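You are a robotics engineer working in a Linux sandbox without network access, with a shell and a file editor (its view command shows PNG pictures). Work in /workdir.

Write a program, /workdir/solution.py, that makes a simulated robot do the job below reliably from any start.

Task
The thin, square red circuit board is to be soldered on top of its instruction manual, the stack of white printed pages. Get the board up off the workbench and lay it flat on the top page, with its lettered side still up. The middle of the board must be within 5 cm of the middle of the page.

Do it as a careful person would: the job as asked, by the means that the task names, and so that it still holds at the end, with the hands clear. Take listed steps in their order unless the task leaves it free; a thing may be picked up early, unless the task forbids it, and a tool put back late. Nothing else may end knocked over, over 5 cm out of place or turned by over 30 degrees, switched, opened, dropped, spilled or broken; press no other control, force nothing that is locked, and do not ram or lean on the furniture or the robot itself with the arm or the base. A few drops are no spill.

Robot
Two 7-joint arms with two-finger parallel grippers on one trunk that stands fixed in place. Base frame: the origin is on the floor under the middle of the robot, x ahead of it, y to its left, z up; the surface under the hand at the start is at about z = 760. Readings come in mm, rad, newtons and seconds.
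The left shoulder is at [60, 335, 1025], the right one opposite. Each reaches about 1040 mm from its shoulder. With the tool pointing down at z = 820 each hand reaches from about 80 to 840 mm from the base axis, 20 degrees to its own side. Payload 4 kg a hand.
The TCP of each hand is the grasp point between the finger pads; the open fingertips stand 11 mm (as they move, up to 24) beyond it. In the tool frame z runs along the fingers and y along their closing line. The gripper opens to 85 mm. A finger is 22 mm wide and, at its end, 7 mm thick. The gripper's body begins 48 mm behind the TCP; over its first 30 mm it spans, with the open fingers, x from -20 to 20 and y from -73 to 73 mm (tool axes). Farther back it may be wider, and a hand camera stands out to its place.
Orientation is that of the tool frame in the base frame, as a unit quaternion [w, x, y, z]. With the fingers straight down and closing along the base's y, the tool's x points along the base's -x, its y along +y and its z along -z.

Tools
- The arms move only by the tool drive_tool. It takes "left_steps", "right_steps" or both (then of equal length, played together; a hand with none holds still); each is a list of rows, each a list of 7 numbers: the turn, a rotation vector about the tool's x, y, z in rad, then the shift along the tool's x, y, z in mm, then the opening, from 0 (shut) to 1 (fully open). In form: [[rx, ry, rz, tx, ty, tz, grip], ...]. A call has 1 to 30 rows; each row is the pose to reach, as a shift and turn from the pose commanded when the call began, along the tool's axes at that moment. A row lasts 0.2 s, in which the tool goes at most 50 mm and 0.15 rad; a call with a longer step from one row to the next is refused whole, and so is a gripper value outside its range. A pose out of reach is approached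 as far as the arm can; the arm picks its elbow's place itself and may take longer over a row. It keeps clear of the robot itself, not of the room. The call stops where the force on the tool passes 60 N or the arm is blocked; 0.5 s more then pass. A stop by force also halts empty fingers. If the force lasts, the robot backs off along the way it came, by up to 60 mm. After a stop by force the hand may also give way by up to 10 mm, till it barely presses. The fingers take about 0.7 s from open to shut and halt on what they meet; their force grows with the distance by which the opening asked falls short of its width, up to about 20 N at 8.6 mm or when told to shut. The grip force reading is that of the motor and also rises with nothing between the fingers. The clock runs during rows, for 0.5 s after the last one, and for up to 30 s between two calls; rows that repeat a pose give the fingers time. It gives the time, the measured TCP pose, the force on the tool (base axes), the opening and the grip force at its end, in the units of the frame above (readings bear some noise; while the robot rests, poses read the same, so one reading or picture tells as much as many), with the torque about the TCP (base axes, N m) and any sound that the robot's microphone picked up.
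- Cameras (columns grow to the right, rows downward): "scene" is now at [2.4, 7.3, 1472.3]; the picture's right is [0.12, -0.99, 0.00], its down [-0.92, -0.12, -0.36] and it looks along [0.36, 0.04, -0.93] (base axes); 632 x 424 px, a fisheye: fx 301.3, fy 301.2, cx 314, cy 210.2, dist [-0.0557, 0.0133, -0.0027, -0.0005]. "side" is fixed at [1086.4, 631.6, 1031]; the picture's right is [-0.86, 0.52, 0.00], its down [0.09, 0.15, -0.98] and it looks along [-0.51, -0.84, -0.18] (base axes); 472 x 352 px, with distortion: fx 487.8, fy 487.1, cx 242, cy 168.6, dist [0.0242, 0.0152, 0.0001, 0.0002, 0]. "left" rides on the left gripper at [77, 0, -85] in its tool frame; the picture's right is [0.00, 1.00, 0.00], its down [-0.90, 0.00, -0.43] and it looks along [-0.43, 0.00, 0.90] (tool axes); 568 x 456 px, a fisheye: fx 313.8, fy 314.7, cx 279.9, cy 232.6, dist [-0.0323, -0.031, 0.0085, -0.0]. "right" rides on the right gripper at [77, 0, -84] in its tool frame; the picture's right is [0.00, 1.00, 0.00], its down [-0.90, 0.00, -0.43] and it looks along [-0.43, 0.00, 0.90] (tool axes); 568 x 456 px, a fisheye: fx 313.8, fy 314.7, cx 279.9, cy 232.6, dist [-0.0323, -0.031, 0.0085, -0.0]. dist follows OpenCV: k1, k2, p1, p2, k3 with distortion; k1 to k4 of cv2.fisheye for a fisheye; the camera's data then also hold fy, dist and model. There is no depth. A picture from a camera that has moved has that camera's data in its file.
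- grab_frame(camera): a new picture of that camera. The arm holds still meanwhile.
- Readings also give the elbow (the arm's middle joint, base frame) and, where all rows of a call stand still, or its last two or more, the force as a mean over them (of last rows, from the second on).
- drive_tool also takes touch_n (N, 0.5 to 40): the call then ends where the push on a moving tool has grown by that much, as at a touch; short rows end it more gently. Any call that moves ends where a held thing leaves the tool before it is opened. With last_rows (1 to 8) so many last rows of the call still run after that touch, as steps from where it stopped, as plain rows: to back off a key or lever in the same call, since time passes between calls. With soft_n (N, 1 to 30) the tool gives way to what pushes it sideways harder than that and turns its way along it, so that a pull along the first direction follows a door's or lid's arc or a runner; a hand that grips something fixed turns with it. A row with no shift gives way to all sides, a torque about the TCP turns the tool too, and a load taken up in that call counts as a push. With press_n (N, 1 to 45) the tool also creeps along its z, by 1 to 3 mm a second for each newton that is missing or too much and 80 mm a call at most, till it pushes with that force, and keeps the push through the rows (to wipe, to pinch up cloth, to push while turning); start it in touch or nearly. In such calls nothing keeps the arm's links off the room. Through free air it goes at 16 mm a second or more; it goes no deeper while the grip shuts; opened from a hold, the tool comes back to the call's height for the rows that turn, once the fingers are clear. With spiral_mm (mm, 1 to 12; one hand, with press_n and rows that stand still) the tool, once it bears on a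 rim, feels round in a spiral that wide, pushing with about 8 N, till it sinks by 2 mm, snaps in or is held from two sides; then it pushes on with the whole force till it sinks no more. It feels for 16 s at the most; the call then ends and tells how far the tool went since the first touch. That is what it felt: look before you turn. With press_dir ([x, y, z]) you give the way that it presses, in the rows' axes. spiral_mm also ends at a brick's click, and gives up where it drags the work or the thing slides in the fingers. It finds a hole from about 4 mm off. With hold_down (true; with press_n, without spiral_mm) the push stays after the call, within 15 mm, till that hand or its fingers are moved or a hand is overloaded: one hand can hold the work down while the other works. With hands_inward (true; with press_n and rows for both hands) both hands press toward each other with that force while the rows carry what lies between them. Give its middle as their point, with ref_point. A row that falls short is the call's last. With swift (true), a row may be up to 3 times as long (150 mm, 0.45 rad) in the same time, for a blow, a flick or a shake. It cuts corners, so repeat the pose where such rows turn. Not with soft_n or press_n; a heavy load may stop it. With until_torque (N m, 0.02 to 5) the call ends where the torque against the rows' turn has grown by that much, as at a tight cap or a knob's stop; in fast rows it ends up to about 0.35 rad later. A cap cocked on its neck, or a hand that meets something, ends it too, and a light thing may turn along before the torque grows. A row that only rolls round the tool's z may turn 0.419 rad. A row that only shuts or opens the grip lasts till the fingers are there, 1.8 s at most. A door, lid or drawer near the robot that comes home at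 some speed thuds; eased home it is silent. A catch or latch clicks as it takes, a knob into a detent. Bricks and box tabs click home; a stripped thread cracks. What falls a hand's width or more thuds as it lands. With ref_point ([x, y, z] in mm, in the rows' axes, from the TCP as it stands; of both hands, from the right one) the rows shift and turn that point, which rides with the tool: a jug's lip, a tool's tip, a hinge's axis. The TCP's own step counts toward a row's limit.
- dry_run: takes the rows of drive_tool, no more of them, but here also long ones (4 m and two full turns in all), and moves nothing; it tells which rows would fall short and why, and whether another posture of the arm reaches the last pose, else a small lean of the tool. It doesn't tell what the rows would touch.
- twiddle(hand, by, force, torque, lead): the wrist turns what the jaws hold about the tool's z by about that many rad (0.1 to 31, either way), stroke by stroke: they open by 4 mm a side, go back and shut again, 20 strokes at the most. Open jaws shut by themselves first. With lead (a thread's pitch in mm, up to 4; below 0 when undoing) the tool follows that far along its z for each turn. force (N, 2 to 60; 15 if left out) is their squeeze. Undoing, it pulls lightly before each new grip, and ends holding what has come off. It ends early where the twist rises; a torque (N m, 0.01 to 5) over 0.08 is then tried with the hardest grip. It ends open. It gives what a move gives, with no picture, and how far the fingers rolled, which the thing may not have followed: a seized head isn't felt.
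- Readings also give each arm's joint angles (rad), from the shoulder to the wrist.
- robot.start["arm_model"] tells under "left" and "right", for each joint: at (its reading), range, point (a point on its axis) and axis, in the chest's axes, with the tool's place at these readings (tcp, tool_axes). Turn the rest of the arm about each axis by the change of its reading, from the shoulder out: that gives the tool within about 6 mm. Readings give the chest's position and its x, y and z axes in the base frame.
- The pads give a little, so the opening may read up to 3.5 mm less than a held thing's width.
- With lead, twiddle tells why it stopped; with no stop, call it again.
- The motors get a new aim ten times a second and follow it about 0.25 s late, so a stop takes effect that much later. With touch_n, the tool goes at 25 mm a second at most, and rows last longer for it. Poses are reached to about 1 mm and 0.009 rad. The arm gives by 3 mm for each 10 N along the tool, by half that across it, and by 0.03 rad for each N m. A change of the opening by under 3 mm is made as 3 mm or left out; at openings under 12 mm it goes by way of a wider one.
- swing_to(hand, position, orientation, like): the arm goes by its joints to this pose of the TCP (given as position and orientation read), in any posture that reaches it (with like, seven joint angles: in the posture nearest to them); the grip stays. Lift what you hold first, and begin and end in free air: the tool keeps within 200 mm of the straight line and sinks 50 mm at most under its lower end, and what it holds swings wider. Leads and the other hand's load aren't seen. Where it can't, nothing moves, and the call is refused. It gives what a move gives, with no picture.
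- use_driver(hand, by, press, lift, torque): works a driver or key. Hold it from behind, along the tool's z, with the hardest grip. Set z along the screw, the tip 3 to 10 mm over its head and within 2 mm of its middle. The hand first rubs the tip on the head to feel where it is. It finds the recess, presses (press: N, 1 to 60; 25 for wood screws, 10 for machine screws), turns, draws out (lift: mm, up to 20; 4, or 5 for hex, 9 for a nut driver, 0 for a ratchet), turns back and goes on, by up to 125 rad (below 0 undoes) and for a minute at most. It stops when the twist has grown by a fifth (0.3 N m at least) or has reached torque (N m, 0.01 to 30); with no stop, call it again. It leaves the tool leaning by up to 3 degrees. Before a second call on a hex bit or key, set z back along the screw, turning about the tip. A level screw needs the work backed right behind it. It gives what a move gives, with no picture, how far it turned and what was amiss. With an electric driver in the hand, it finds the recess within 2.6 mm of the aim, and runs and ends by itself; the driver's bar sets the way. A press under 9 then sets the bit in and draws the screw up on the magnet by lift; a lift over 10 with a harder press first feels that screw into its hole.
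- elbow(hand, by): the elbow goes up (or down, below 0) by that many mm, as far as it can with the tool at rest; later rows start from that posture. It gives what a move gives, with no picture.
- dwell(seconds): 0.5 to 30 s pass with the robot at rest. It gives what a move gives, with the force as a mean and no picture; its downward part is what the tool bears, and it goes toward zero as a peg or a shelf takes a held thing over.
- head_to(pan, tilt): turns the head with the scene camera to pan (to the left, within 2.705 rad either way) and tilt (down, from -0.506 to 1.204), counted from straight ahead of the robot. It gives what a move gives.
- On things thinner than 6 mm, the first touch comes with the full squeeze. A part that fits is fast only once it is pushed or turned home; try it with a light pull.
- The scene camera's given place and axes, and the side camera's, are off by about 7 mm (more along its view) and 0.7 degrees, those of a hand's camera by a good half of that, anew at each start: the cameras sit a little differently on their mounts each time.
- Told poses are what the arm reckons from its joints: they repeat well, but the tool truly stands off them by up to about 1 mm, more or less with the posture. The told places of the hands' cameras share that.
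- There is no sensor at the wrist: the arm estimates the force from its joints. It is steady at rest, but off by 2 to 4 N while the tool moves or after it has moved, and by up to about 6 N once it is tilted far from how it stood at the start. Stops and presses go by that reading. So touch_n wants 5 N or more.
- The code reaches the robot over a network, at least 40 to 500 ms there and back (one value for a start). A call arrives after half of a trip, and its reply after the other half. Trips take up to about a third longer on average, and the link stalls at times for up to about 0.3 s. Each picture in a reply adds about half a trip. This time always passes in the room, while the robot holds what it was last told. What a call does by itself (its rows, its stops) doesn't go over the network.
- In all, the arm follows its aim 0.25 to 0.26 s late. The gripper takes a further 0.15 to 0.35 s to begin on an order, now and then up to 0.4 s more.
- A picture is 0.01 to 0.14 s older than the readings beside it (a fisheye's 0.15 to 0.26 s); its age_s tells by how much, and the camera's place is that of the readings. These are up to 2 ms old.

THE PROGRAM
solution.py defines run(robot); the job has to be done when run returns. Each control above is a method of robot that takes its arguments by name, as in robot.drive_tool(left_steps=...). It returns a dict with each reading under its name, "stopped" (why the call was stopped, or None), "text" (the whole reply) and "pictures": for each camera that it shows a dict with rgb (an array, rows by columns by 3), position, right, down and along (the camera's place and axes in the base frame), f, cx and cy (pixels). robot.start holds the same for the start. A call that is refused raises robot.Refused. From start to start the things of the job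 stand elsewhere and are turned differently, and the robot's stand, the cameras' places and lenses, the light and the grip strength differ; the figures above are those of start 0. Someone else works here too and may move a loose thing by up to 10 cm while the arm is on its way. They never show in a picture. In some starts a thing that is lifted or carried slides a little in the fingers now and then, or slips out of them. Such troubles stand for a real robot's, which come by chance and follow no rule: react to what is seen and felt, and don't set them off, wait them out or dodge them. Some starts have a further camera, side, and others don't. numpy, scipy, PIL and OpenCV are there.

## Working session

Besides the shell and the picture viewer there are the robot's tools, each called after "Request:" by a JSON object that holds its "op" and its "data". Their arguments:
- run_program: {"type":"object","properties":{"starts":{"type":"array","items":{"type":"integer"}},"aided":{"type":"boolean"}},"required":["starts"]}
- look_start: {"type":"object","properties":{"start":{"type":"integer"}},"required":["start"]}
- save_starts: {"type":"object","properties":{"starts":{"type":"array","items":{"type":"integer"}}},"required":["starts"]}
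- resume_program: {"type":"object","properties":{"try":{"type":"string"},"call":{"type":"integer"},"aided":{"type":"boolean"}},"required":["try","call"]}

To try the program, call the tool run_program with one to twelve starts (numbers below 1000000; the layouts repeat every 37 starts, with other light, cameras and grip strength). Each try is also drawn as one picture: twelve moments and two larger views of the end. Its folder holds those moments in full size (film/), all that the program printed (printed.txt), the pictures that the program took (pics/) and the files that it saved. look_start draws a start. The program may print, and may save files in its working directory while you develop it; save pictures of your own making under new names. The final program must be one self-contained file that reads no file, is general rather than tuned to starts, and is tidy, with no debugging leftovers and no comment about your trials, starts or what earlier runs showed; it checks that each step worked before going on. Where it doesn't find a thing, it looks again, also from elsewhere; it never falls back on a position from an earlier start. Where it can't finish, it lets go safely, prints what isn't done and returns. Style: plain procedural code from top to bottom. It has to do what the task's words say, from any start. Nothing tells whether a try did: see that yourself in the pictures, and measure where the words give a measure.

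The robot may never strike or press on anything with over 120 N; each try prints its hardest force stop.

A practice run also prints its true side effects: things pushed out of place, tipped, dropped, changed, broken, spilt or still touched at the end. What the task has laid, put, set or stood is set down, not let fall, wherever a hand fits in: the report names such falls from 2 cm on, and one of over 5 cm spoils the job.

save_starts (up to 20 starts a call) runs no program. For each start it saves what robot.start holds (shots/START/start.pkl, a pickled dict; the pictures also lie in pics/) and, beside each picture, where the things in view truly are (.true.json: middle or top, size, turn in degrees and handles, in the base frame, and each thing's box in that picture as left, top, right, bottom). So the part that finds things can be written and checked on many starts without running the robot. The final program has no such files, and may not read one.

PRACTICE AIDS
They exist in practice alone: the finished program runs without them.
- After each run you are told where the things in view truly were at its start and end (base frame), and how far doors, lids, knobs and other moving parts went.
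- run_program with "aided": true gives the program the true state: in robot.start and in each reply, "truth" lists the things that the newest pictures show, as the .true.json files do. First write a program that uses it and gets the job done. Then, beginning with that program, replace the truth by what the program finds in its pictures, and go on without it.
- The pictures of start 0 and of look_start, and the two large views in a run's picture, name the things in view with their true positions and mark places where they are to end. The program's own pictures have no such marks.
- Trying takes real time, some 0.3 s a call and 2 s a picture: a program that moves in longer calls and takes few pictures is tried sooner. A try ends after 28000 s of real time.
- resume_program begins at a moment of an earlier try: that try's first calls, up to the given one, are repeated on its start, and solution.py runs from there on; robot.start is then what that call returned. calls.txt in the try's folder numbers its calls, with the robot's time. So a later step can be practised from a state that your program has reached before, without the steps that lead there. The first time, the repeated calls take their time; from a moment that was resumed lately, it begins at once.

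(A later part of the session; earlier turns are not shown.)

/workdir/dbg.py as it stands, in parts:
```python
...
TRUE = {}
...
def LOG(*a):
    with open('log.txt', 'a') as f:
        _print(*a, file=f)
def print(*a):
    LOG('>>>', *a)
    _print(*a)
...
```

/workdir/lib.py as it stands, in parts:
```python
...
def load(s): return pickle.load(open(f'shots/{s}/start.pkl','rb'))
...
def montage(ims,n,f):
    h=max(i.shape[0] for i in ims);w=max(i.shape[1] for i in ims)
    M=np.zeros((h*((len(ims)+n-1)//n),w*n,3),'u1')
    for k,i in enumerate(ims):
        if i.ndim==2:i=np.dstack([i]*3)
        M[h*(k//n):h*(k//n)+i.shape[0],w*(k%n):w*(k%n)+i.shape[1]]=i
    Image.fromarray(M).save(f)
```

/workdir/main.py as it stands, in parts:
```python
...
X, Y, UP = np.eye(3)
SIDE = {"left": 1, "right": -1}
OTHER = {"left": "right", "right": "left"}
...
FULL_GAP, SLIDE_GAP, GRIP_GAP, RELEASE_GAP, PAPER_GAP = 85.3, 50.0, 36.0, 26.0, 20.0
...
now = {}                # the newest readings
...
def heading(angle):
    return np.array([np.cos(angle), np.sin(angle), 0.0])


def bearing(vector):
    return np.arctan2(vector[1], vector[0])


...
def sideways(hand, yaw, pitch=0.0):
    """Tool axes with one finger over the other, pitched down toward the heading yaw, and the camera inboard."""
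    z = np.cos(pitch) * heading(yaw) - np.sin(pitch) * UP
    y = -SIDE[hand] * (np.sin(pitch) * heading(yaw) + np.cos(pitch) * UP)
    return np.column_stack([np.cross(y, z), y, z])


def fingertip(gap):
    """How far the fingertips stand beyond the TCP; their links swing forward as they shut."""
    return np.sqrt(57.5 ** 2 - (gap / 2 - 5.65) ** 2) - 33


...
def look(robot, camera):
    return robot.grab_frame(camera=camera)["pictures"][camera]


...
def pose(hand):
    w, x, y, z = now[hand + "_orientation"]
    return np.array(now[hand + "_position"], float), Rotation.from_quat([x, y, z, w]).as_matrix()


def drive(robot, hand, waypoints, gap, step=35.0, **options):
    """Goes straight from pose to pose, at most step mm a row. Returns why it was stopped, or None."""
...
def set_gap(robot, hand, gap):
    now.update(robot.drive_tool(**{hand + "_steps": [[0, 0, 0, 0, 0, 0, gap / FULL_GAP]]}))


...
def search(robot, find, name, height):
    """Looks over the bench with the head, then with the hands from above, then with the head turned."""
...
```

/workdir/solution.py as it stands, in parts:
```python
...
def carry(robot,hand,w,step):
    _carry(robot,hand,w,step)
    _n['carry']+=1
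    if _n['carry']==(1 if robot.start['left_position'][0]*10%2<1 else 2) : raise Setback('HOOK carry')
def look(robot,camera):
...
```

Request:
{"op": "run_program", "data": {"starts": [5,10,4,16], "aided": true}}

```text
start 5: the program ran to its end; ended at 255 s after 127 calls; force stops 0; side effects: none; picture: runs/015_start5/film.png
truly, at the start (base frame, mm): heater board middle [487.0, 98.0, 761.0], turned 21.0 degrees; stack of printed pages middle [795.0, -10.0, 762.0], turned -178.0 degrees; piece of solder wire middle [705.0, -145.0, 760.0], turned -2.0 degrees; brass wool tip cleaner middle [685.0, -345.0, 781.0], turned -90.0 degrees; tweezer leg middle [498.0, 432.0, 765.0], turned to -0.0 degrees (shut 0.0, open 4.0); tweezers middle [502.0, 442.0, 765.0], turned -90.0 degrees; iron rest middle [740.0, -265.0, 793.0], turned -90.0 degrees; two-pin header middle [686.0, 223.0, 766.0], turned -43.0 degrees; black test lead middle [680.0, 358.0, 766.0]; three-pin header middle [689.0, 175.0, 766.0], turned 31.0 degrees; black parts tray middle [700.0, 200.0, 768.0], turned -90.0 degrees; red test lead middle [699.0, 366.0, 768.0]; three-pin header middle [711.0, 197.0, 766.0], turned -6.0 degrees; solder wick reel middle [683.0, -456.0, 764.0], turned -80.0 degrees; solder reel middle [771.0, -191.0, 774.0], turned -168.0 degrees; instruction page middle [792.0, -11.0, 765.0], its own corners [[927.0, 102.0, 765.0], [648.0, 91.0, 765.0], [657.0, -125.0, 765.0], [936.0, -114.0, 765.0]], 100% lying open
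truly, at the end (base frame, mm): heater board middle [788.0, -7.0, 766.0], turned 35.0 degrees; stack of printed pages middle [795.0, -10.0, 762.0], turned -178.0 degrees; three-pin header middle [689.0, 175.0, 766.0], turned 31.0 degrees; black parts tray middle [700.0, 200.0, 768.0], turned -90.0 degrees; two-pin header middle [686.0, 223.0, 766.0], turned -43.0 degrees; three-pin header middle [711.0, 197.0, 766.0], turned -6.0 degrees; black test lead middle [680.0, 358.0, 766.0]; red test lead middle [699.0, 366.0, 768.0]; black test probe middle [815.0, 300.0, 766.0], turned 180.0 degrees; instruction page middle [793.0, -12.0, 765.0], its own corners [[927.0, 102.0, 765.0], [648.0, 88.0, 765.0], [658.0, -127.0, 765.0], [937.0, -113.0, 765.0]], 100% lying open; red test probe middle [815.0, 335.0, 766.0], turned 180.0 degrees; instruction page middle [799.0, -14.0, 765.0], its own corners [[934.0, 100.0, 765.0], [655.0, 88.0, 765.0], [664.0, -127.0, 765.0], [943.0, -116.0, 765.0]], 100% lying open; near crocodile clip middle [912.0, 123.0, 844.0], turned to -0.0 degrees (shut -70.0, open 70.0); near clip jaw middle [916.0, 119.0, 855.0], turned to -0.0 degrees (shut 0.0, open 22.0); piece of solder wire middle [705.0, -145.0, 760.0], turned -2.0 degrees; near arm link middle [917.0, 135.0, 822.0], turned to -0.0 degrees (shut -60.0, open 60.0)
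truly, parts that move: tweezer leg turns from 0 (shut) to 4 (open) degrees: -0 at the start, -0 to -0 on the way, -0 at the end; near clip jaw turns from 0 (shut) to 22 (open) degrees: -0 at the start, -0 to -0 on the way, -0 at the end; near crocodile clip turns from -70 (shut) to 70 (open) degrees: -0 at the start, -0 to -0 on the way, -0 at the end; near arm link turns from -60 (shut) to 60 (open) degrees: -0 at the start, -0 to -0 on the way, -0 at the end; hot plate switch slides from 0 (shut) to 12 (open) mm: 0 at the start, 0 to 0 on the way, 0 at the end; cross bar turns from -90 (shut) to 90 (open) degrees: 0 at the start, 0 to 0 on the way, 0 at the end
Setback: HOOK third check
Setback: HOOK carry
The board lies on the middle of the top page.

start 10: the program ran to its end; ended at 262 s after 131 calls; force stops 0; side effects: none; picture: runs/015_start10/film.png
truly, at the start (base frame, mm): heater board middle [498.0, -24.0, 761.0], turned -22.0 degrees; stack of printed pages middle [845.0, -59.0, 762.0], turned -178.0 degrees; two-pin header middle [736.0, 173.0, 766.0], turned -43.0 degrees; three-pin header middle [739.0, 125.0, 766.0], turned 31.0 degrees; black parts tray middle [750.0, 150.0, 768.0], turned -90.0 degrees; tweezer leg middle [548.0, 383.0, 765.0], turned to -0.0 degrees (shut 0.0, open 4.0); tweezers middle [552.0, 392.0, 765.0], turned -90.0 degrees; three-pin header middle [761.0, 147.0, 766.0], turned -6.0 degrees; two-pin header middle [761.0, 176.0, 766.0], turned -80.0 degrees; two-pin header middle [764.0, 125.0, 766.0], turned -90.0 degrees; black test lead middle [730.0, 308.0, 766.0]; red test lead middle [749.0, 316.0, 768.0]; piece of solder wire middle [755.0, -195.0, 760.0], turned -2.0 degrees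; brass wool tip cleaner middle [735.0, -395.0, 781.0], turned -90.0 degrees; black test probe middle [865.0, 250.0, 766.0], turned 180.0 degrees; iron rest middle [790.0, -315.0, 793.0], turned -90.0 degrees
truly, at the end (base frame, mm): heater board middle [843.0, -58.0, 766.0], turned -35.0 degrees; stack of printed pages middle [845.0, -59.0, 762.0], turned -178.0 degrees; piece of solder wire middle [755.0, -195.0, 760.0], turned -2.0 degrees; iron rest middle [790.0, -315.0, 793.0], turned -90.0 degrees; solder reel middle [821.0, -241.0, 774.0], turned -168.0 degrees; brass wool tip cleaner middle [735.0, -395.0, 781.0], turned -90.0 degrees; instruction page middle [842.0, -61.0, 765.0], its own corners [[978.0, 52.0, 765.0], [698.0, 41.0, 765.0], [707.0, -175.0, 765.0], [986.0, -164.0, 765.0]], 100% lying open; instruction page middle [849.0, -63.0, 765.0], its own corners [[985.0, 50.0, 765.0], [706.0, 41.0, 765.0], [713.0, -175.0, 765.0], [992.0, -166.0, 765.0]], 100% lying open; three-pin header middle [739.0, 125.0, 766.0], turned 31.0 degrees; two-pin header middle [764.0, 125.0, 766.0], turned -90.0 degrees; near clip jaw middle [966.0, 70.0, 855.0], turned to -0.0 degrees (shut 0.0, open 22.0); solder wick reel middle [733.0, -506.0, 764.0], turned -80.0 degrees; three-pin header middle [761.0, 147.0, 766.0], turned -6.0 degrees; black parts tray middle [750.0, 150.0, 768.0], turned -90.0 degrees; near crocodile clip middle [962.0, 73.0, 844.0], turned to -0.0 degrees (shut -70.0, open 70.0); two-pin header middle [736.0, 173.0, 766.0], turned -43.0 degrees
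truly, parts that move: tweezer leg turns from 0 (shut) to 4 (open) degrees: -0 at the start, -0 to -0 on the way, -0 at the end; near clip jaw turns from 0 (shut) to 22 (open) degrees: -0 at the start, -0 to -0 on the way, -0 at the end; hot plate switch slides from 0 (shut) to 12 (open) mm: 0 at the start, 0 to 0 on the way, 0 at the end; near crocodile clip turns from -70 (shut) to 70 (open) degrees: -0 at the start, -0 to -0 on the way, -0 at the end; near arm link turns from -60 (shut) to 60 (open) degrees: -0 at the start, -0 to -0 on the way, -0 at the end; magnifier arm turns from -50 (shut) to 50 (open) degrees: -0 at the start, -0 to -0 on the way, -0 at the end; multimeter dial turns from 0 (shut) to 135 (open) degrees: 0 at the start, 0 to 0 on the way, 0 at the end
Setback: HOOK third check
Setback: HOOK carry
The board lies on the middle of the top page.

start 4: the program ran to its end; ended at 282 s after 140 calls; force stops 0; side effects: none; picture: runs/015_start4/film.png
truly, at the start (base frame, mm): heater board middle [426.0, -242.0, 761.0], turned -177.0 degrees; stack of printed pages middle [745.0, -60.0, 762.0], turned -178.0 degrees; brass wool tip cleaner middle [635.0, -395.0, 781.0], turned -90.0 degrees; solder wick reel middle [633.0, -506.0, 764.0], turned -80.0 degrees; flux jar lid middle [650.0, -620.0, 792.0], turned -90.0 degrees; iron rest middle [690.0, -315.0, 793.0], turned -90.0 degrees; flux jar middle [650.0, -620.0, 777.0], turned -90.0 degrees; hot plate switch middle [626.0, -690.0, 812.0], slid to 0.0 (shut 0.0, open 12.0); two-pin header middle [636.0, 173.0, 766.0], turned -43.0 degrees; black parts tray middle [650.0, 150.0, 768.0], turned -90.0 degrees; three-pin header middle [661.0, 147.0, 766.0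], turned -6.0 degrees; two-pin header middle [661.0, 176.0, 766.0], turned -80.0 degrees; piece of solder wire middle [655.0, -195.0, 760.0], turned -2.0 degrees; solder reel middle [721.0, -241.0, 774.0], turned -168.0 degrees; instruction page middle [742.0, -61.0, 765.0], its own corners [[877.0, 52.0, 765.0], [598.0, 41.0, 765.0], [607.0, -175.0, 765.0], [886.0, -164.0, 765.0]], 100% lying open; black test lead middle [630.0, 308.0, 766.0]
truly, at the end (base frame, mm): heater board middle [738.0, -60.0, 766.0], turned 145.0 degrees; stack of printed pages middle [745.0, -60.0, 762.0], turned -178.0 degrees; piece of solder wire middle [655.0, -195.0, 760.0], turned -2.0 degrees; iron rest middle [690.0, -315.0, 793.0], turned -90.0 degrees; solder reel middle [721.0, -241.0, 774.0], turned -168.0 degrees; brass wool tip cleaner middle [635.0, -395.0, 781.0], turned -90.0 degrees; instruction page middle [742.0, -61.0, 765.0], its own corners [[878.0, 52.0, 765.0], [599.0, 42.0, 765.0], [606.0, -174.0, 765.0], [886.0, -164.0, 765.0]], 100% lying open; instruction page middle [749.0, -63.0, 765.0], its own corners [[885.0, 50.0, 765.0], [606.0, 41.0, 765.0], [613.0, -175.0, 765.0], [892.0, -166.0, 765.0]], 100% lying open; three-pin header middle [639.0, 125.0, 766.0], turned 31.0 degrees; solder wick reel middle [633.0, -506.0, 764.0], turned -80.0 degrees; three-pin header middle [661.0, 147.0, 766.0], turned -6.0 degrees; black parts tray middle [650.0, 150.0, 768.0], turned -90.0 degrees; two-pin header middle [636.0, 173.0, 766.0], turned -43.0 degrees; two-pin header middle [661.0, 176.0, 766.0], turned -80.0 degrees; soldering iron middle [870.0, -284.0, 771.0], turned -90.0 degrees; near crocodile clip middle [862.0, 73.0, 844.0], turned to -0.0 degrees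 (shut -70.0, open 70.0)
truly, parts that move: hot plate switch slides from 0 (shut) to 12 (open) mm: 0 at the start, 0 to 0 on the way, 0 at the end; tweezer leg turns from 0 (shut) to 4 (open) degrees: -0 at the start, -0 to -0 on the way, -0 at the end; multimeter dial turns from 0 (shut) to 135 (open) degrees: 0 at the start, 0 to 0 on the way, 0 at the end; near crocodile clip turns from -70 (shut) to 70 (open) degrees: -0 at the start, -0 to -0 on the way, -0 at the end; near arm link turns from -60 (shut) to 60 (open) degrees: -0 at the start, -0 to -0 on the way, -0 at the end
Setback: HOOK third check
Setback: HOOK carry
The board lies on the middle of the top page.

start 16: the program ran to its end; ended at 281 s after 142 calls; force stops 0; side effects: heater board was let fall 5 cm into its place; picture: runs/015_start16/film.png
truly, at the start (base frame, mm): heater board middle [632.0, 224.0, 761.0], turned -173.0 degrees; stack of printed pages middle [789.0, 42.0, 762.0], turned -1.0 degrees; tweezer leg middle [548.0, 482.0, 765.0], turned to -0.0 degrees (shut 0.0, open 4.0); tweezers middle [552.0, 492.0, 765.0], turned -90.0 degrees; black test lead middle [730.0, 408.0, 766.0]; red test lead middle [749.0, 416.0, 768.0]; black parts tray middle [750.0, 250.0, 768.0], turned -90.0 degrees; three-pin header middle [739.0, 225.0, 766.0], turned 31.0 degrees; black test probe middle [865.0, 350.0, 766.0], turned 180.0 degrees; red test probe middle [865.0, 385.0, 766.0], turned 180.0 degrees; piece of solder wire middle [755.0, -95.0, 760.0], turned -2.0 degrees; multimeter dial middle [872.0, 480.0, 798.0], turned to 0.0 degrees (shut 0.0, open 135.0); multimeter middle [880.0, 480.0, 782.0], turned -90.0 degrees; brass wool tip cleaner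 middle [735.0, -295.0, 781.0], turned -90.0 degrees; instruction page middle [785.0, 46.0, 765.0], its own corners [[643.0, -59.0, 765.0], [922.0, -66.0, 765.0], [927.0, 150.0, 765.0], [648.0, 157.0, 765.0]], 100% lying open
truly, at the end (base frame, mm): heater board middle [751.0, 67.0, 766.0], turned -170.0 degrees; stack of printed pages middle [789.0, 42.0, 762.0], turned -1.0 degrees; two-pin header middle [736.0, 273.0, 766.0], turned -43.0 degrees; black parts tray middle [750.0, 250.0, 768.0], turned -90.0 degrees; two-pin header middle [761.0, 276.0, 766.0], turned -80.0 degrees; instruction page middle [743.0, 62.0, 765.0], its own corners [[606.0, -49.0, 763.0], [885.0, -43.0, 765.0], [881.0, 173.0, 764.0], [601.0, 167.0, 762.0]], 100% lying open; instruction page middle [750.0, 61.0, 765.0], its own corners [[614.0, -51.0, 764.0], [893.0, -43.0, 765.0], [887.0, 173.0, 765.0], [608.0, 165.0, 763.0]], 100% lying open; black test lead middle [730.0, 408.0, 766.0]; red test lead middle [749.0, 416.0, 768.0]; black test probe middle [865.0, 350.0, 766.0], turned 180.0 degrees; piece of solder wire middle [755.0, -95.0, 760.0], turned -2.0 degrees; red test probe middle [865.0, 385.0, 766.0], turned 180.0 degrees; tweezers middle [552.0, 492.0, 765.0], turned -90.0 degrees; tweezer leg middle [548.0, 482.0, 765.0], turned to -0.0 degrees (shut 0.0, open 4.0); near crocodile clip middle [962.0, 173.0, 844.0], turned to -0.0 degrees (shut -70.0, open 70.0); solder reel middle [821.0, -141.0, 774.0], turned -168.0 degrees
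truly, parts that move: tweezer leg turns from 0 (shut) to 4 (open) degrees: -0 at the start, -0 to -0 on the way, -0 at the end; multimeter dial turns from 0 (shut) to 135 (open) degrees: 0 at the start, 0 to 0 on the way, 0 at the end; hot plate switch slides from 0 (shut) to 12 (open) mm: 0 at the start, 0 to 0 on the way, 0 at the end; near crocodile clip turns from -70 (shut) to 70 (open) degrees: -0 at the start, -0 to -0 on the way, -0 at the end; near arm link turns from -60 (shut) to 60 (open) degrees: -0 at the start, -0 to -0 on the way, -0 at the end; cross bar turns from -90 (shut) to 90 (open) degrees: 0 at the start, 0 to 0 on the way, 0 at the end
Setback: HOOK third check
Setback: HOOK carry
The board lies on the middle of the top page.
```

```bash
cd /workdir && tail -34 runs/015_start16/log.txt | sed -e "s/'size': [0-9.]*//; s/array//g; s/ q \[.*\] ez [0-9]*//" | cut -c1-220; ls runs/015_start16/pics/*.png | tail -8; tail -22 runs/015_start16/calls.txt | cut -c1-150
```

```text
   # board cal err [-0.2 -0.9  0.5] -0.4 true [446.0, 393.0, 761.0] -144.0 0 {}
114 drive r 11 {} t 231.9 [665.6, -20.0, 1040.7] F [-0.2, 0.6, 1.7] g 85.2 0.2  
   # board scene err [15.2 12.   0.5] 0.8 true [446.0, 393.0, 761.0] -144.0 0 {'fill': 0.67, }
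116 drive l 1 {} t 233.7 [454.1, 397.9, 921.4] F [0.0, 0.8, 0.0] g 36.0 0.2  
117 swing l 0 {} t 242.4 [369.2, 448.3, 901.7] F [-1.0, -0.4, 0.7] g 36.0 0.1  
   # board scene err [15.3 12.1  0.5] 0.7 true [446.0, 393.0, 761.0] -144.0 0 {'fill': 0.67, }
119 drive l 4 {} t 244.6 [369.0, 448.2, 791.2] F [-0.3, 0.3, 0.3] g 36.0 0.1  
120 drive l 4 {} t 246.1 [369.6, 448.6, 761.4] F [-0.4, -0.3, 1.9] g 36.0 0.0  
   # board scene err [15.2 12.1  0.5] 0.7 true [446.0, 393.0, 761.0] -144.0 0 {'fill': 0.67, }
122 drive l 11 {'touch_n': 7} t 249.4 [400.1, 405.4, 761.1] F [-0.4, 1.1, 0.2] g 36.0 0.1  
   # board scene err [15.1 12.1  0.5] 0.3 true [446.0, 393.0, 761.0] -144.0 0 {'fill': 0.58, }
124 drive l 1 {} t 251.4 [399.9, 405.9, 761.2] F [-0.1, 1.2, 0.6] g 1.6 27.1  
125 drive l 12 {} t 254.6 [421.9, 402.1, 817.9] F [-0.3, 0.1, 0.6] g 1.6 27.2  
   # lifted scene None {'inhand': ([-29.3,   1. ,  33.2])} ([463.0, 395.0, 803.0], -147.0, 25, [781.0, 826.0])
127 drive l 15 {} t 258.7 [550.8, 178.3, 817.8] F [0.3, 1.6, -0.2] g 1.6 27.0  
   # held right err [-2.2 -4.9 -1.1] 3.2 true [589.0, 160.0, 803.0] -163.0 25 {'fill': 0.68, , 'inhand': ([-29.6,   0.6,  33.7])}
   # page right err [ 2.  -5.7  3. ] true [789.0, 42.0, 762.0] -1.0 [[786.0, 45.0], [793.0, 43.0]] {'page': 0.93, 'inhand': ([-29.6,   0.6,  33.7])}
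129 drive l 12 {} t 262.4 [750.4, 49.8, 818.1] F [-0.4, 1.4, -0.1] g 1.6 27.0  
   # held right err [ 2.  -8.2 -4.6] 4.5 true [793.0, 38.0, 803.0] -151.0 25 {'fill': 0.65, , 'inhand': ([-28. ,  -0.9,  37.4])}
   # page right err [ 2.  -5.7  3. ] true [789.0, 42.0, 762.0] -1.0 [[786.0, 45.0], [793.0, 43.0]] {'page': 0.71, 'inhand': ([-28. ,  -0.9,  37.4])}
131 drive l 4 {'touch_n': 7} t 264.5 [746.5, 56.6, 811.7] F [1.2, 1.0, 0.1] g 1.6 27.3  
   # down scene None {'inhand': ([-27.5,  -0.6,  38.2])} ([789.0, 44.0, 796.0], -151.0, 25, [771.0, 820.0])
133 drive l 1 {} t 266.2 [746.6, 56.4, 812.1] F [1.1, 1.0, 0.3] g 12.8 0.4  
134 drive l 1 {} t 267.6 [746.6, 56.4, 812.1] F [1.2, 0.9, 0.2] g 18.8 0.1  
135 drive l 1 {} t 268.9 [746.7, 56.3, 812.1] F [1.2, 1.0, 0.2] g 26.0 0.4  
136 drive l 5 {'touch_n': 7} t 270.7 [744.3, 60.0, 798.6] F [-0.1, 0.7, 0.7] g 26.0 0.3  
137 drive l 6 {'touch_n': 7} t 272.6 [739.1, 66.6, 798.9] F [0.1, 0.8, 0.9] g 26.0 0.0  
138 drive l 12 {'touch_n': 7} t 275.8 [720.1, 94.0, 800.0] F [0.0, -0.7, 1.4] g 26.0 0.0  
139 drive l 4 {} t 277.3 [719.8, 93.6, 814.9] F [-0.2, 1.0, -0.7] g 26.0 0.0  
140 drive l 4 {} t 278.8 [719.7, 93.9, 920.2] F [0.2, 1.0, 0.3] g 26.0 0.1  
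141 drive l 5 {} t 280.6 [633.4, 216.9, 920.2] F [0.7, 1.3, 0.2] g 26.0 0.0  
   # board right err [-1.5 -6.9  0.6] -0.3 true [751.0, 67.0, 766.0] -170.0 0 {'fill': 0.75, , 'page': 0.59}
   # page right err [-46.5  13.1   3. ] true [789.0, 42.0, 762.0] -1.0 [[743.0, 62.0], [750.0, 61.0]] {}
>>> The board lies on the middle of the top page.
runs/015_start16/pics/140_scene.png
runs/015_start16/pics/143_scene.png
runs/015_start16/pics/145_scene.png
runs/015_start16/pics/148_scene.png
runs/015_start16/pics/150_right.png
runs/015_start16/pics/152_right.png
runs/015_start16/pics/154_scene.png
runs/015_start16/pics/165_right.png
121 246.3 s grab_frame
122 249.4 s drive_tool
123 249.7 s grab_frame
124 251.4 s drive_tool
125 254.6 s drive_tool
126 254.8 s grab_frame
127 258.7 s drive_tool
128 258.9 s grab_frame
129 262.4 s drive_tool
130 262.7 s grab_frame
131 264.5 s drive_tool
132 264.7 s grab_frame
133 266.2 s drive_tool
134 267.6 s drive_tool
135 268.9 s drive_tool
136 270.7 s drive_tool
137 272.6 s drive_tool
138 275.8 s drive_tool
139 277.3 s drive_tool
140 278.8 s drive_tool
141 280.6 s drive_tool
142 280.8 s grab_frame
```

```bash
cd /workdir && cat > exp4.py <<'E'
def _run(robot):
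    now.update(robot.start)
    hand='left'
    def peek(tag):
        look(robot,'right')
        b=TRUE['heater board']; p,a=pose(hand); g=now[hand+'_finger_gap']
        lt=p+fingertip(g)*a[:,2]+SIDE[hand]*g/2*a[:,1]
        LOG('##',tag,b['centre'],b['yaw'],b['tilt'],b['foot_top_z'],TRUE['sheets'],'lower tip',lt,'rel',(np.array(b['centre'])-lt)@heading(bearing(a[:,2])))
    peek('0')
    place=np.array([791,36,765.5])
    yaw = bearing(pose(hand)[1][:, 2])
    position, axes = pose(hand)
    tip = np.array([*(position + fingertip(0) * axes[:, 2])[:2], place[2]])
    for gap in (13, 19, RELEASE_GAP):
        set_gap(robot, hand, gap); peek(gap)
    for back, height, degrees in ((13, 9.5, 33), (25, 8.5, 42), (36,8.5,43),(48,8.5,44),(60, 8.5, 45)):
        axes = sideways(hand, yaw, np.radians(degrees))
        lower_tip = fingertip(RELEASE_GAP) * axes[:, 2] + SIDE[hand] * RELEASE_GAP / 2 * axes[:, 1]
        position = tip - back * heading(yaw) + height * UP - lower_tip
        drive(robot, hand, [(position, axes)], RELEASE_GAP, step=3, touch_n=7); peek(back)
    for k in range(3):
        drive(robot, hand, [(pose(hand)[0]+15*UP, axes)], RELEASE_GAP, step=4); peek('up')
E
cat main.py dbg.py exp4.py > solution.py
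```

```text
(no output)
```

Request:
{"op": "resume_program", "data": {"try": "015_start16", "call": 132, "aided": true}}

```text
start 16: the program ran to its end; ended at 286 s after 23 calls; force stops 0; side effects: none; picture: runs/016_start16/film.png
truly, at the start (base frame, mm): heater board middle [632.0, 224.0, 761.0], turned -173.0 degrees; stack of printed pages middle [789.0, 42.0, 762.0], turned -1.0 degrees; tweezer leg middle [548.0, 482.0, 765.0], turned to -0.0 degrees (shut 0.0, open 4.0); tweezers middle [552.0, 492.0, 765.0], turned -90.0 degrees; black test lead middle [730.0, 408.0, 766.0]; red test lead middle [749.0, 416.0, 768.0]; black parts tray middle [750.0, 250.0, 768.0], turned -90.0 degrees; three-pin header middle [739.0, 225.0, 766.0], turned 31.0 degrees; black test probe middle [865.0, 350.0, 766.0], turned 180.0 degrees; red test probe middle [865.0, 385.0, 766.0], turned 180.0 degrees; piece of solder wire middle [755.0, -95.0, 760.0], turned -2.0 degrees; multimeter dial middle [872.0, 480.0, 798.0], turned to 0.0 degrees (shut 0.0, open 135.0); multimeter middle [880.0, 480.0, 782.0], turned -90.0 degrees; brass wool tip cleaner middle [735.0, -295.0, 781.0], turned -90.0 degrees; instruction page middle [785.0, 46.0, 765.0], its own corners [[643.0, -59.0, 765.0], [922.0, -66.0, 765.0], [927.0, 150.0, 765.0], [648.0, 157.0, 765.0]], 100% lying open
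truly, at the end (base frame, mm): heater board middle [780.0, 37.0, 766.0], turned -151.0 degrees; stack of printed pages middle [789.0, 42.0, 762.0], turned -1.0 degrees; instruction page middle [786.0, 45.0, 765.0], its own corners [[644.0, -60.0, 765.0], [923.0, -65.0, 765.0], [927.0, 151.0, 765.0], [648.0, 156.0, 765.0]], 100% lying open; instruction page middle [792.0, 44.0, 765.0], its own corners [[651.0, -63.0, 765.0], [931.0, -66.0, 765.0], [933.0, 150.0, 765.0], [654.0, 153.0, 765.0]], 100% lying open; three-pin header middle [739.0, 225.0, 766.0], turned 31.0 degrees; black parts tray middle [750.0, 250.0, 768.0], turned -90.0 degrees; piece of solder wire middle [755.0, -95.0, 760.0], turned -2.0 degrees; near crocodile clip middle [962.0, 173.0, 844.0], turned to -0.0 degrees (shut -70.0, open 70.0); near arm link middle [967.0, 185.0, 822.0], turned to -0.0 degrees (shut -60.0, open 60.0); solder reel middle [821.0, -141.0, 774.0], turned -168.0 degrees; black test probe middle [865.0, 350.0, 766.0], turned 180.0 degrees; small plywood washer plate middle [1019.0, 165.0, 762.0], turned -150.0 degrees; black test lead middle [730.0, 408.0, 766.0]; iron rest middle [790.0, -215.0, 793.0], turned -90.0 degrees; red test probe middle [865.0, 385.0, 766.0], turned 180.0 degrees; red test lead middle [749.0, 416.0, 768.0]
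truly, parts that move: tweezer leg turns from 0 (shut) to 4 (open) degrees: -0 at the start, -0 to -0 on the way, -0 at the end; multimeter dial turns from 0 (shut) to 135 (open) degrees: 0 at the start, 0 to 0 on the way, 0 at the end; hot plate switch slides from 0 (shut) to 12 (open) mm: 0 at the start, 0 to 0 on the way, 0 at the end; near crocodile clip turns from -70 (shut) to 70 (open) degrees: -0 at the start, -0 to -0 on the way, -0 at the end; near arm link turns from -60 (shut) to 60 (open) degrees: -0 at the start, -0 to -0 on the way, -0 at the end; cross bar turns from -90 (shut) to 90 (open) degrees: 0 at the start, 0 to 0 on the way, 0 at the end
```

```bash
cd /workdir && grep '##' runs/016_start16/log.txt | sed 's/array//g' | cut -c1-220; for f in runs/01[345]*/log.txt; do python3 - $f <<'E'
import sys,re
L=open(sys.argv[1]).read().split('\n')
for i,l in enumerate(L):
    if '# down' in l:
        d=re.search(r"inhand': array\((\[.*?\])\).*?\(\[(.*?)\], (.*?), (\d+), (\[.*\])",l)
        e=next((m for m in L[i+1:i+16] if re.search('# board (left|right|scene) err',m)),None)
        e=e and re.search(r'true \[(.*?)\] (\S+)',e)
        if d and e:
            a=eval(d[2]);b=eval(e[1]);print(sys.argv[1][5:-8],d[1],d[5],'moved',b[0]-a[0],b[1]-a[1],'yaw',d[3],e[2])
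E
done
```

```text
## 0 [785.0, 39.0, 795.0] -153.0 25 [771.0, 820.0] [[785.0, 46.0], [791.0, 44.0]] lower tip [759.1  38.6 801. ] rel 14.548107180863937
## 13 [784.0, 40.0, 790.0] -153.0 25 [765.0, 814.0] [[785.0, 45.0], [792.0, 44.0]] lower tip [757.9  40.4 796. ] rel 15.314006885397443
## 19 [783.0, 41.0, 788.0] -153.0 24 [765.0, 811.0] [[785.0, 45.0], [792.0, 44.0]] lower tip [757.1  41.5 793.4] rel 15.281761429257822
## 26.0 [783.0, 41.0, 786.0] -154.0 24 [765.0, 807.0] [[785.0, 45.0], [792.0, 44.0]] lower tip [756.   43.  790.1] rel 17.10363022148331
## 13 [783.0, 42.0, 780.0] -154.0 17 [765.0, 796.0] [[786.0, 45.0], [792.0, 44.0]] lower tip [751.8  49.2 775.7] rel 23.762149796854494
## 25 [782.0, 39.0, 777.0] -152.0 13 [765.0, 789.0] [[786.0, 45.0], [793.0, 43.0]] lower tip [744.5  58.3 773.3] rel 37.30300764261351
## 36 [781.0, 38.0, 772.0] -151.0 7 [765.0, 780.0] [[786.0, 45.0], [793.0, 43.0]] lower tip [739.1  68.4 774.8] rel 49.011924526078474
## 48 [780.0, 37.0, 766.0] -151.0 0 [765.0, 767.0] [[786.0, 45.0], [792.0, 44.0]] lower tip [731.4  78.1 773.9] rel 61.4123152987957
## 60 [780.0, 37.0, 766.0] -151.0 0 [765.0, 767.0] [[786.0, 45.0], [792.0, 44.0]] lower tip [724.4  86.9 773.4] rel 72.81294768986284
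## up [780.0, 37.0, 766.0] -151.0 0 [765.0, 767.0] [[786.0, 45.0], [792.0, 44.0]] lower tip [724.8  86.8 788.5] rel 72.436536913803
## up [780.0, 37.0, 766.0] -151.0 0 [765.0, 767.0] [[786.0, 45.0], [792.0, 44.0]] lower tip [724.8  86.7 803.8] rel 72.39888607148707
## up [780.0, 37.0, 766.0] -151.0 0 [765.0, 767.0] [[786.0, 45.0], [792.0, 44.0]] lower tip [724.1  86.9 818.8] rel 72.88400616844004
013_start1 [-28.2,  -0.3,  38.3] [770.0, 814.0] moved -3.0 0.0 yaw 125.0 125.0
013_start18 [-25.2,   0.9,  37.9] [771.0, 814.0] moved -4.0 -1.0 yaw 55.0 55.0
013_start19 [-28.9,  -0. ,  42.4] [766.0, 811.0] moved 0.0 3.0 yaw -122.0 -125.0
013_start20 [-27.6,   0.6,  40. ] [770.0, 814.0] moved -5.0 0.0 yaw 125.0 127.0
013_start20 [-26.6,   0.4,  39.5] [768.0, 813.0] moved -1.0 2.0 yaw 125.0 126.0
013_start21 [-25.4,  -0.1,  39.8] [769.0, 814.0] moved -2.0 -1.0 yaw 123.0 126.0
013_start22 [-25.7,  -0.6,  39.5] [768.0, 812.0] moved -5.0 0.0 yaw -145.0 -144.0
013_start22 [-27.1,  -1.2,  39.6] [768.0, 813.0] moved -3.0 5.0 yaw -145.0 -145.0
013_start24 [-26.1,  -0. ,  43.3] [769.0, 816.0] moved -5.0 0.0 yaw -31.0 -32.0
013_start24 [-26.3,   1.2,  43.7] [771.0, 817.0] moved -5.0 -1.0 yaw -32.0 -31.0
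013_start5 [-28.8,  -1.1,  38.4] [771.0, 815.0] moved -1.0 2.0 yaw 36.0 36.0
014_start0 [-28.4,  -0.2,  39.2] [767.0, 811.0] moved 0.0 2.0 yaw -125.0 -127.0
014_start23 [-25. ,  -0.2,  39.1] [769.0, 813.0] moved -2.0 0.0 yaw -124.0 -125.0
014_start25 [-27.8,  -0.4,  41.8] [773.0, 817.0] moved 0.0 -3.0 yaw -56.0 -56.0
014_start40 [-26.2,  -0.6,  45.7] [770.0, 817.0] moved -2.0 -2.0 yaw 119.0 123.0
014_start46 [-26.9,  -0.6,  44. ] [771.0, 816.0] moved 1.0 -5.0 yaw -59.0 -54.0
014_start47 [-28.5,  -0.6,  38.2] [770.0, 814.0] moved -3.0 -2.0 yaw -35.0 -36.0
014_start5 [-28.7,  -1. ,  37.2] [773.0, 817.0] moved -3.0 2.0 yaw 36.0 35.0
014_start53 [-28.4,  -0.1,  39.1] [770.0, 814.0] moved -3.0 2.0 yaw -145.0 -146.0
014_start55 [-26.3,   0.2,  38.4] [766.0, 809.0] moved 0.0 -2.0 yaw 55.0 56.0
014_start79 [-27.5,   0.7,  41.1] [767.0, 811.0] moved -2.0 2.0 yaw 36.0 36.0
014_start86 [-24.5,  -0.5,  42.4] [768.0, 815.0] moved -3.0 1.0 yaw 149.0 148.0
014_start88 [-29.2,  -1.5,  38.8] [769.0, 813.0] moved 1.0 -2.0 yaw -55.0 -52.0
015_start10 [-27. ,  -0.4,  38.2] [763.0, 807.0] moved -3.0 -3.0 yaw -36.0 -36.0
015_start10 [-28.8,   0. ,  39.3] [768.0, 812.0] moved -3.0 0.0 yaw -35.0 -35.0
015_start16 [-25.6,   0.1,  42.4] [766.0, 813.0] moved -5.0 1.0 yaw -163.0 -163.0
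015_start16 [-27.5,  -0.6,  38.2] [771.0, 820.0] moved -38.0 23.0 yaw -151.0 -170.0
015_start4 [-29.1,   1.6,  37.9] [770.0, 814.0] moved -2.0 -4.0 yaw 160.0 160.0
015_start4 [-29.1,   2.4,  38.2] [771.0, 815.0] moved -4.0 -2.0 yaw 145.0 145.0
015_start5 [-26.1,   0.4,  37.5] [763.0, 808.0] moved -2.0 2.0 yaw 35.0 35.0
015_start5 [-28.2,  -0.8,  38.2] [772.0, 816.0] moved -4.0 3.0 yaw 35.0 35.0
```

```bash
cd /workdir && ls runs/015_start16/film; python3 -c "
from lib import *
fs=sorted(glob.glob('runs/015_start16/film/*'))
fs=[f for f in fs if f.endswith('png') or f.endswith('jpg')]
ims=[np.array(Image.open(f).convert('RGB')) for f in fs[-5:-2]]
print([i.shape for i in ims])
ims=[cv2.resize(i[int(i.shape[0]*.25):int(i.shape[0]*.62),int(i.shape[1]*.28):int(i.shape[1]*.62)],None,fx=2.2,fy=2.2,interpolation=cv2.INTER_CUBIC) for i in ims]
ims+=[np.array(Image.open('runs/015_start16/pics/'+f).convert('RGB'))[:400,40:520] for f in ('150_right.png','152_right.png','165_right.png')]
montage(ims,3,'m.png')"
```

```text
00_0s.png
01_13s.png
02_47s.png
03_70s.png
04_88s.png
05_114s.png
06_135s.png
07_147s.png
08_187s.png
09_212s.png
10_250s.png
11_281s.png
[(400, 640, 3), (400, 640, 3), (400, 640, 3)]
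```

View /workdir/m.png

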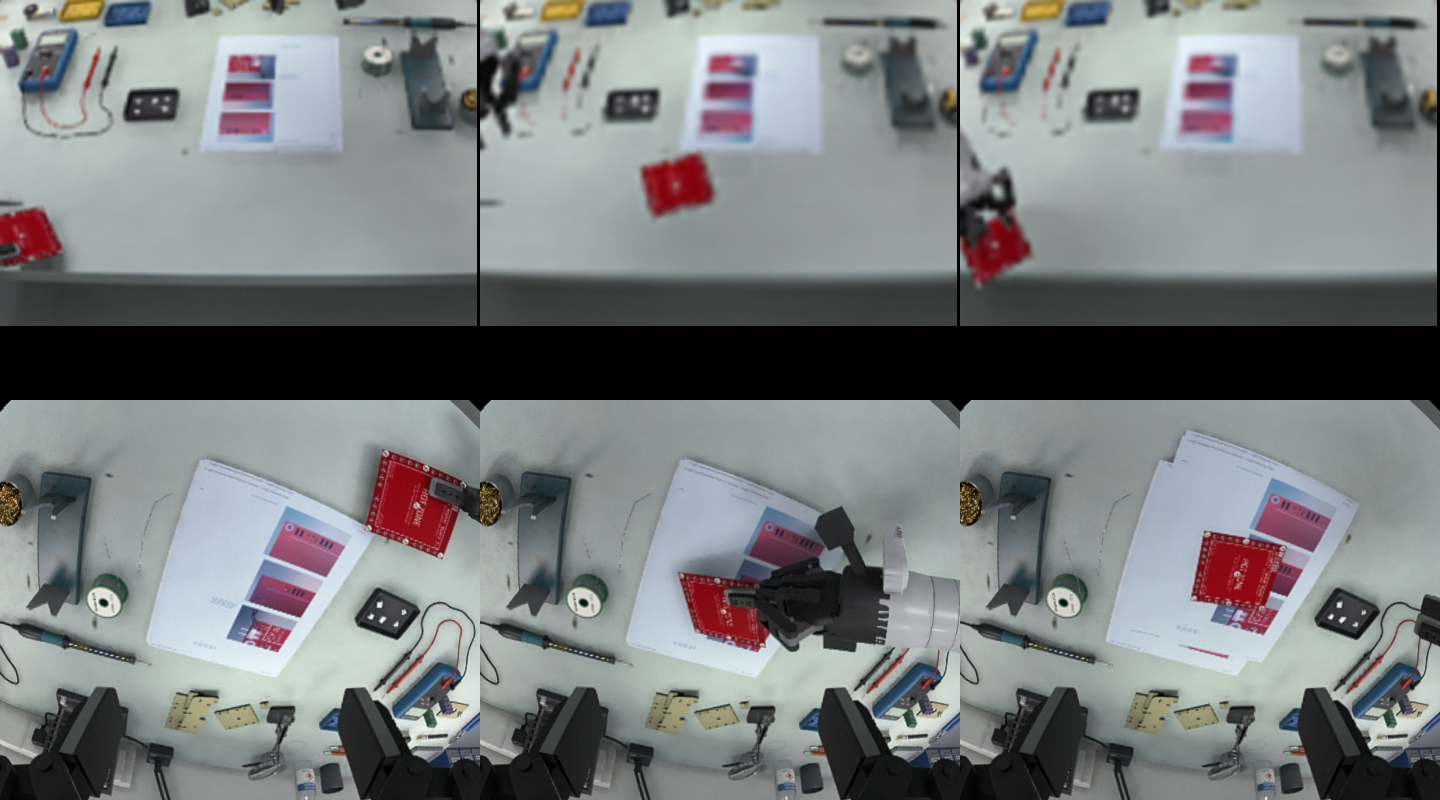

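```bash
cd /workdir && cat > exp5.py <<'E'
DEPTHS={}
_drive,_lay,_att=drive,lay_down,attempt
_in=[None]
def peek(robot,hand,tag):
    look(robot,OTHER[hand])
    b=TRUE['heater board']; p,a=pose(hand); g=now[hand+'_finger_gap']
    lt=p+fingertip(g)*a[:,2]+SIDE[hand]*g/2*a[:,1]
    LOG('##',tag,b['centre'],b['yaw'],'tilt',b['tilt'],b['foot_top_z'],TRUE['sheets'],'tip',lt,'pitch',round(np.degrees(np.arcsin(-a[2,2]))),'rel',round((np.array(b['centre'])-lt)@heading(bearing(a[:,2])),1),'inhand',a.T@(b['centre']-p))
def drive(robot,hand,*a,**k):
    r=_drive(robot,hand,*a,**k)
    if _in[0]: peek(robot,hand,'d')
    return r
def lay_down(robot,hand,*a):
    _in[0]=True
    _lay(robot,hand,*a)
    _in[0]=False
def attempt(robot):
    global GRIP_DEPTH
    GRIP_DEPTH=DEPTHS[min(DEPTHS,key=lambda k:np.linalg.norm(np.array(k)-robot.start['left_position']))]
    LOG('## depth',GRIP_DEPTH)
    _att(robot); return True
E
cat > mkexp5.py <<'E'
import sys
from lib import *
T=eval(sys.argv[1])
o={tuple(float(v) for v in load(s)['left_position']):v for s,v in T.items()}
open('solution.py','w').write(open('main.py').read()+open('dbg.py').read()+open('exp5.py').read().replace('DEPTHS={}','DEPTHS='+repr(o)))
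E
python3 mkexp5.py "{0:41,25:43,18:45,13:18}"
```

```text
(no output)
```

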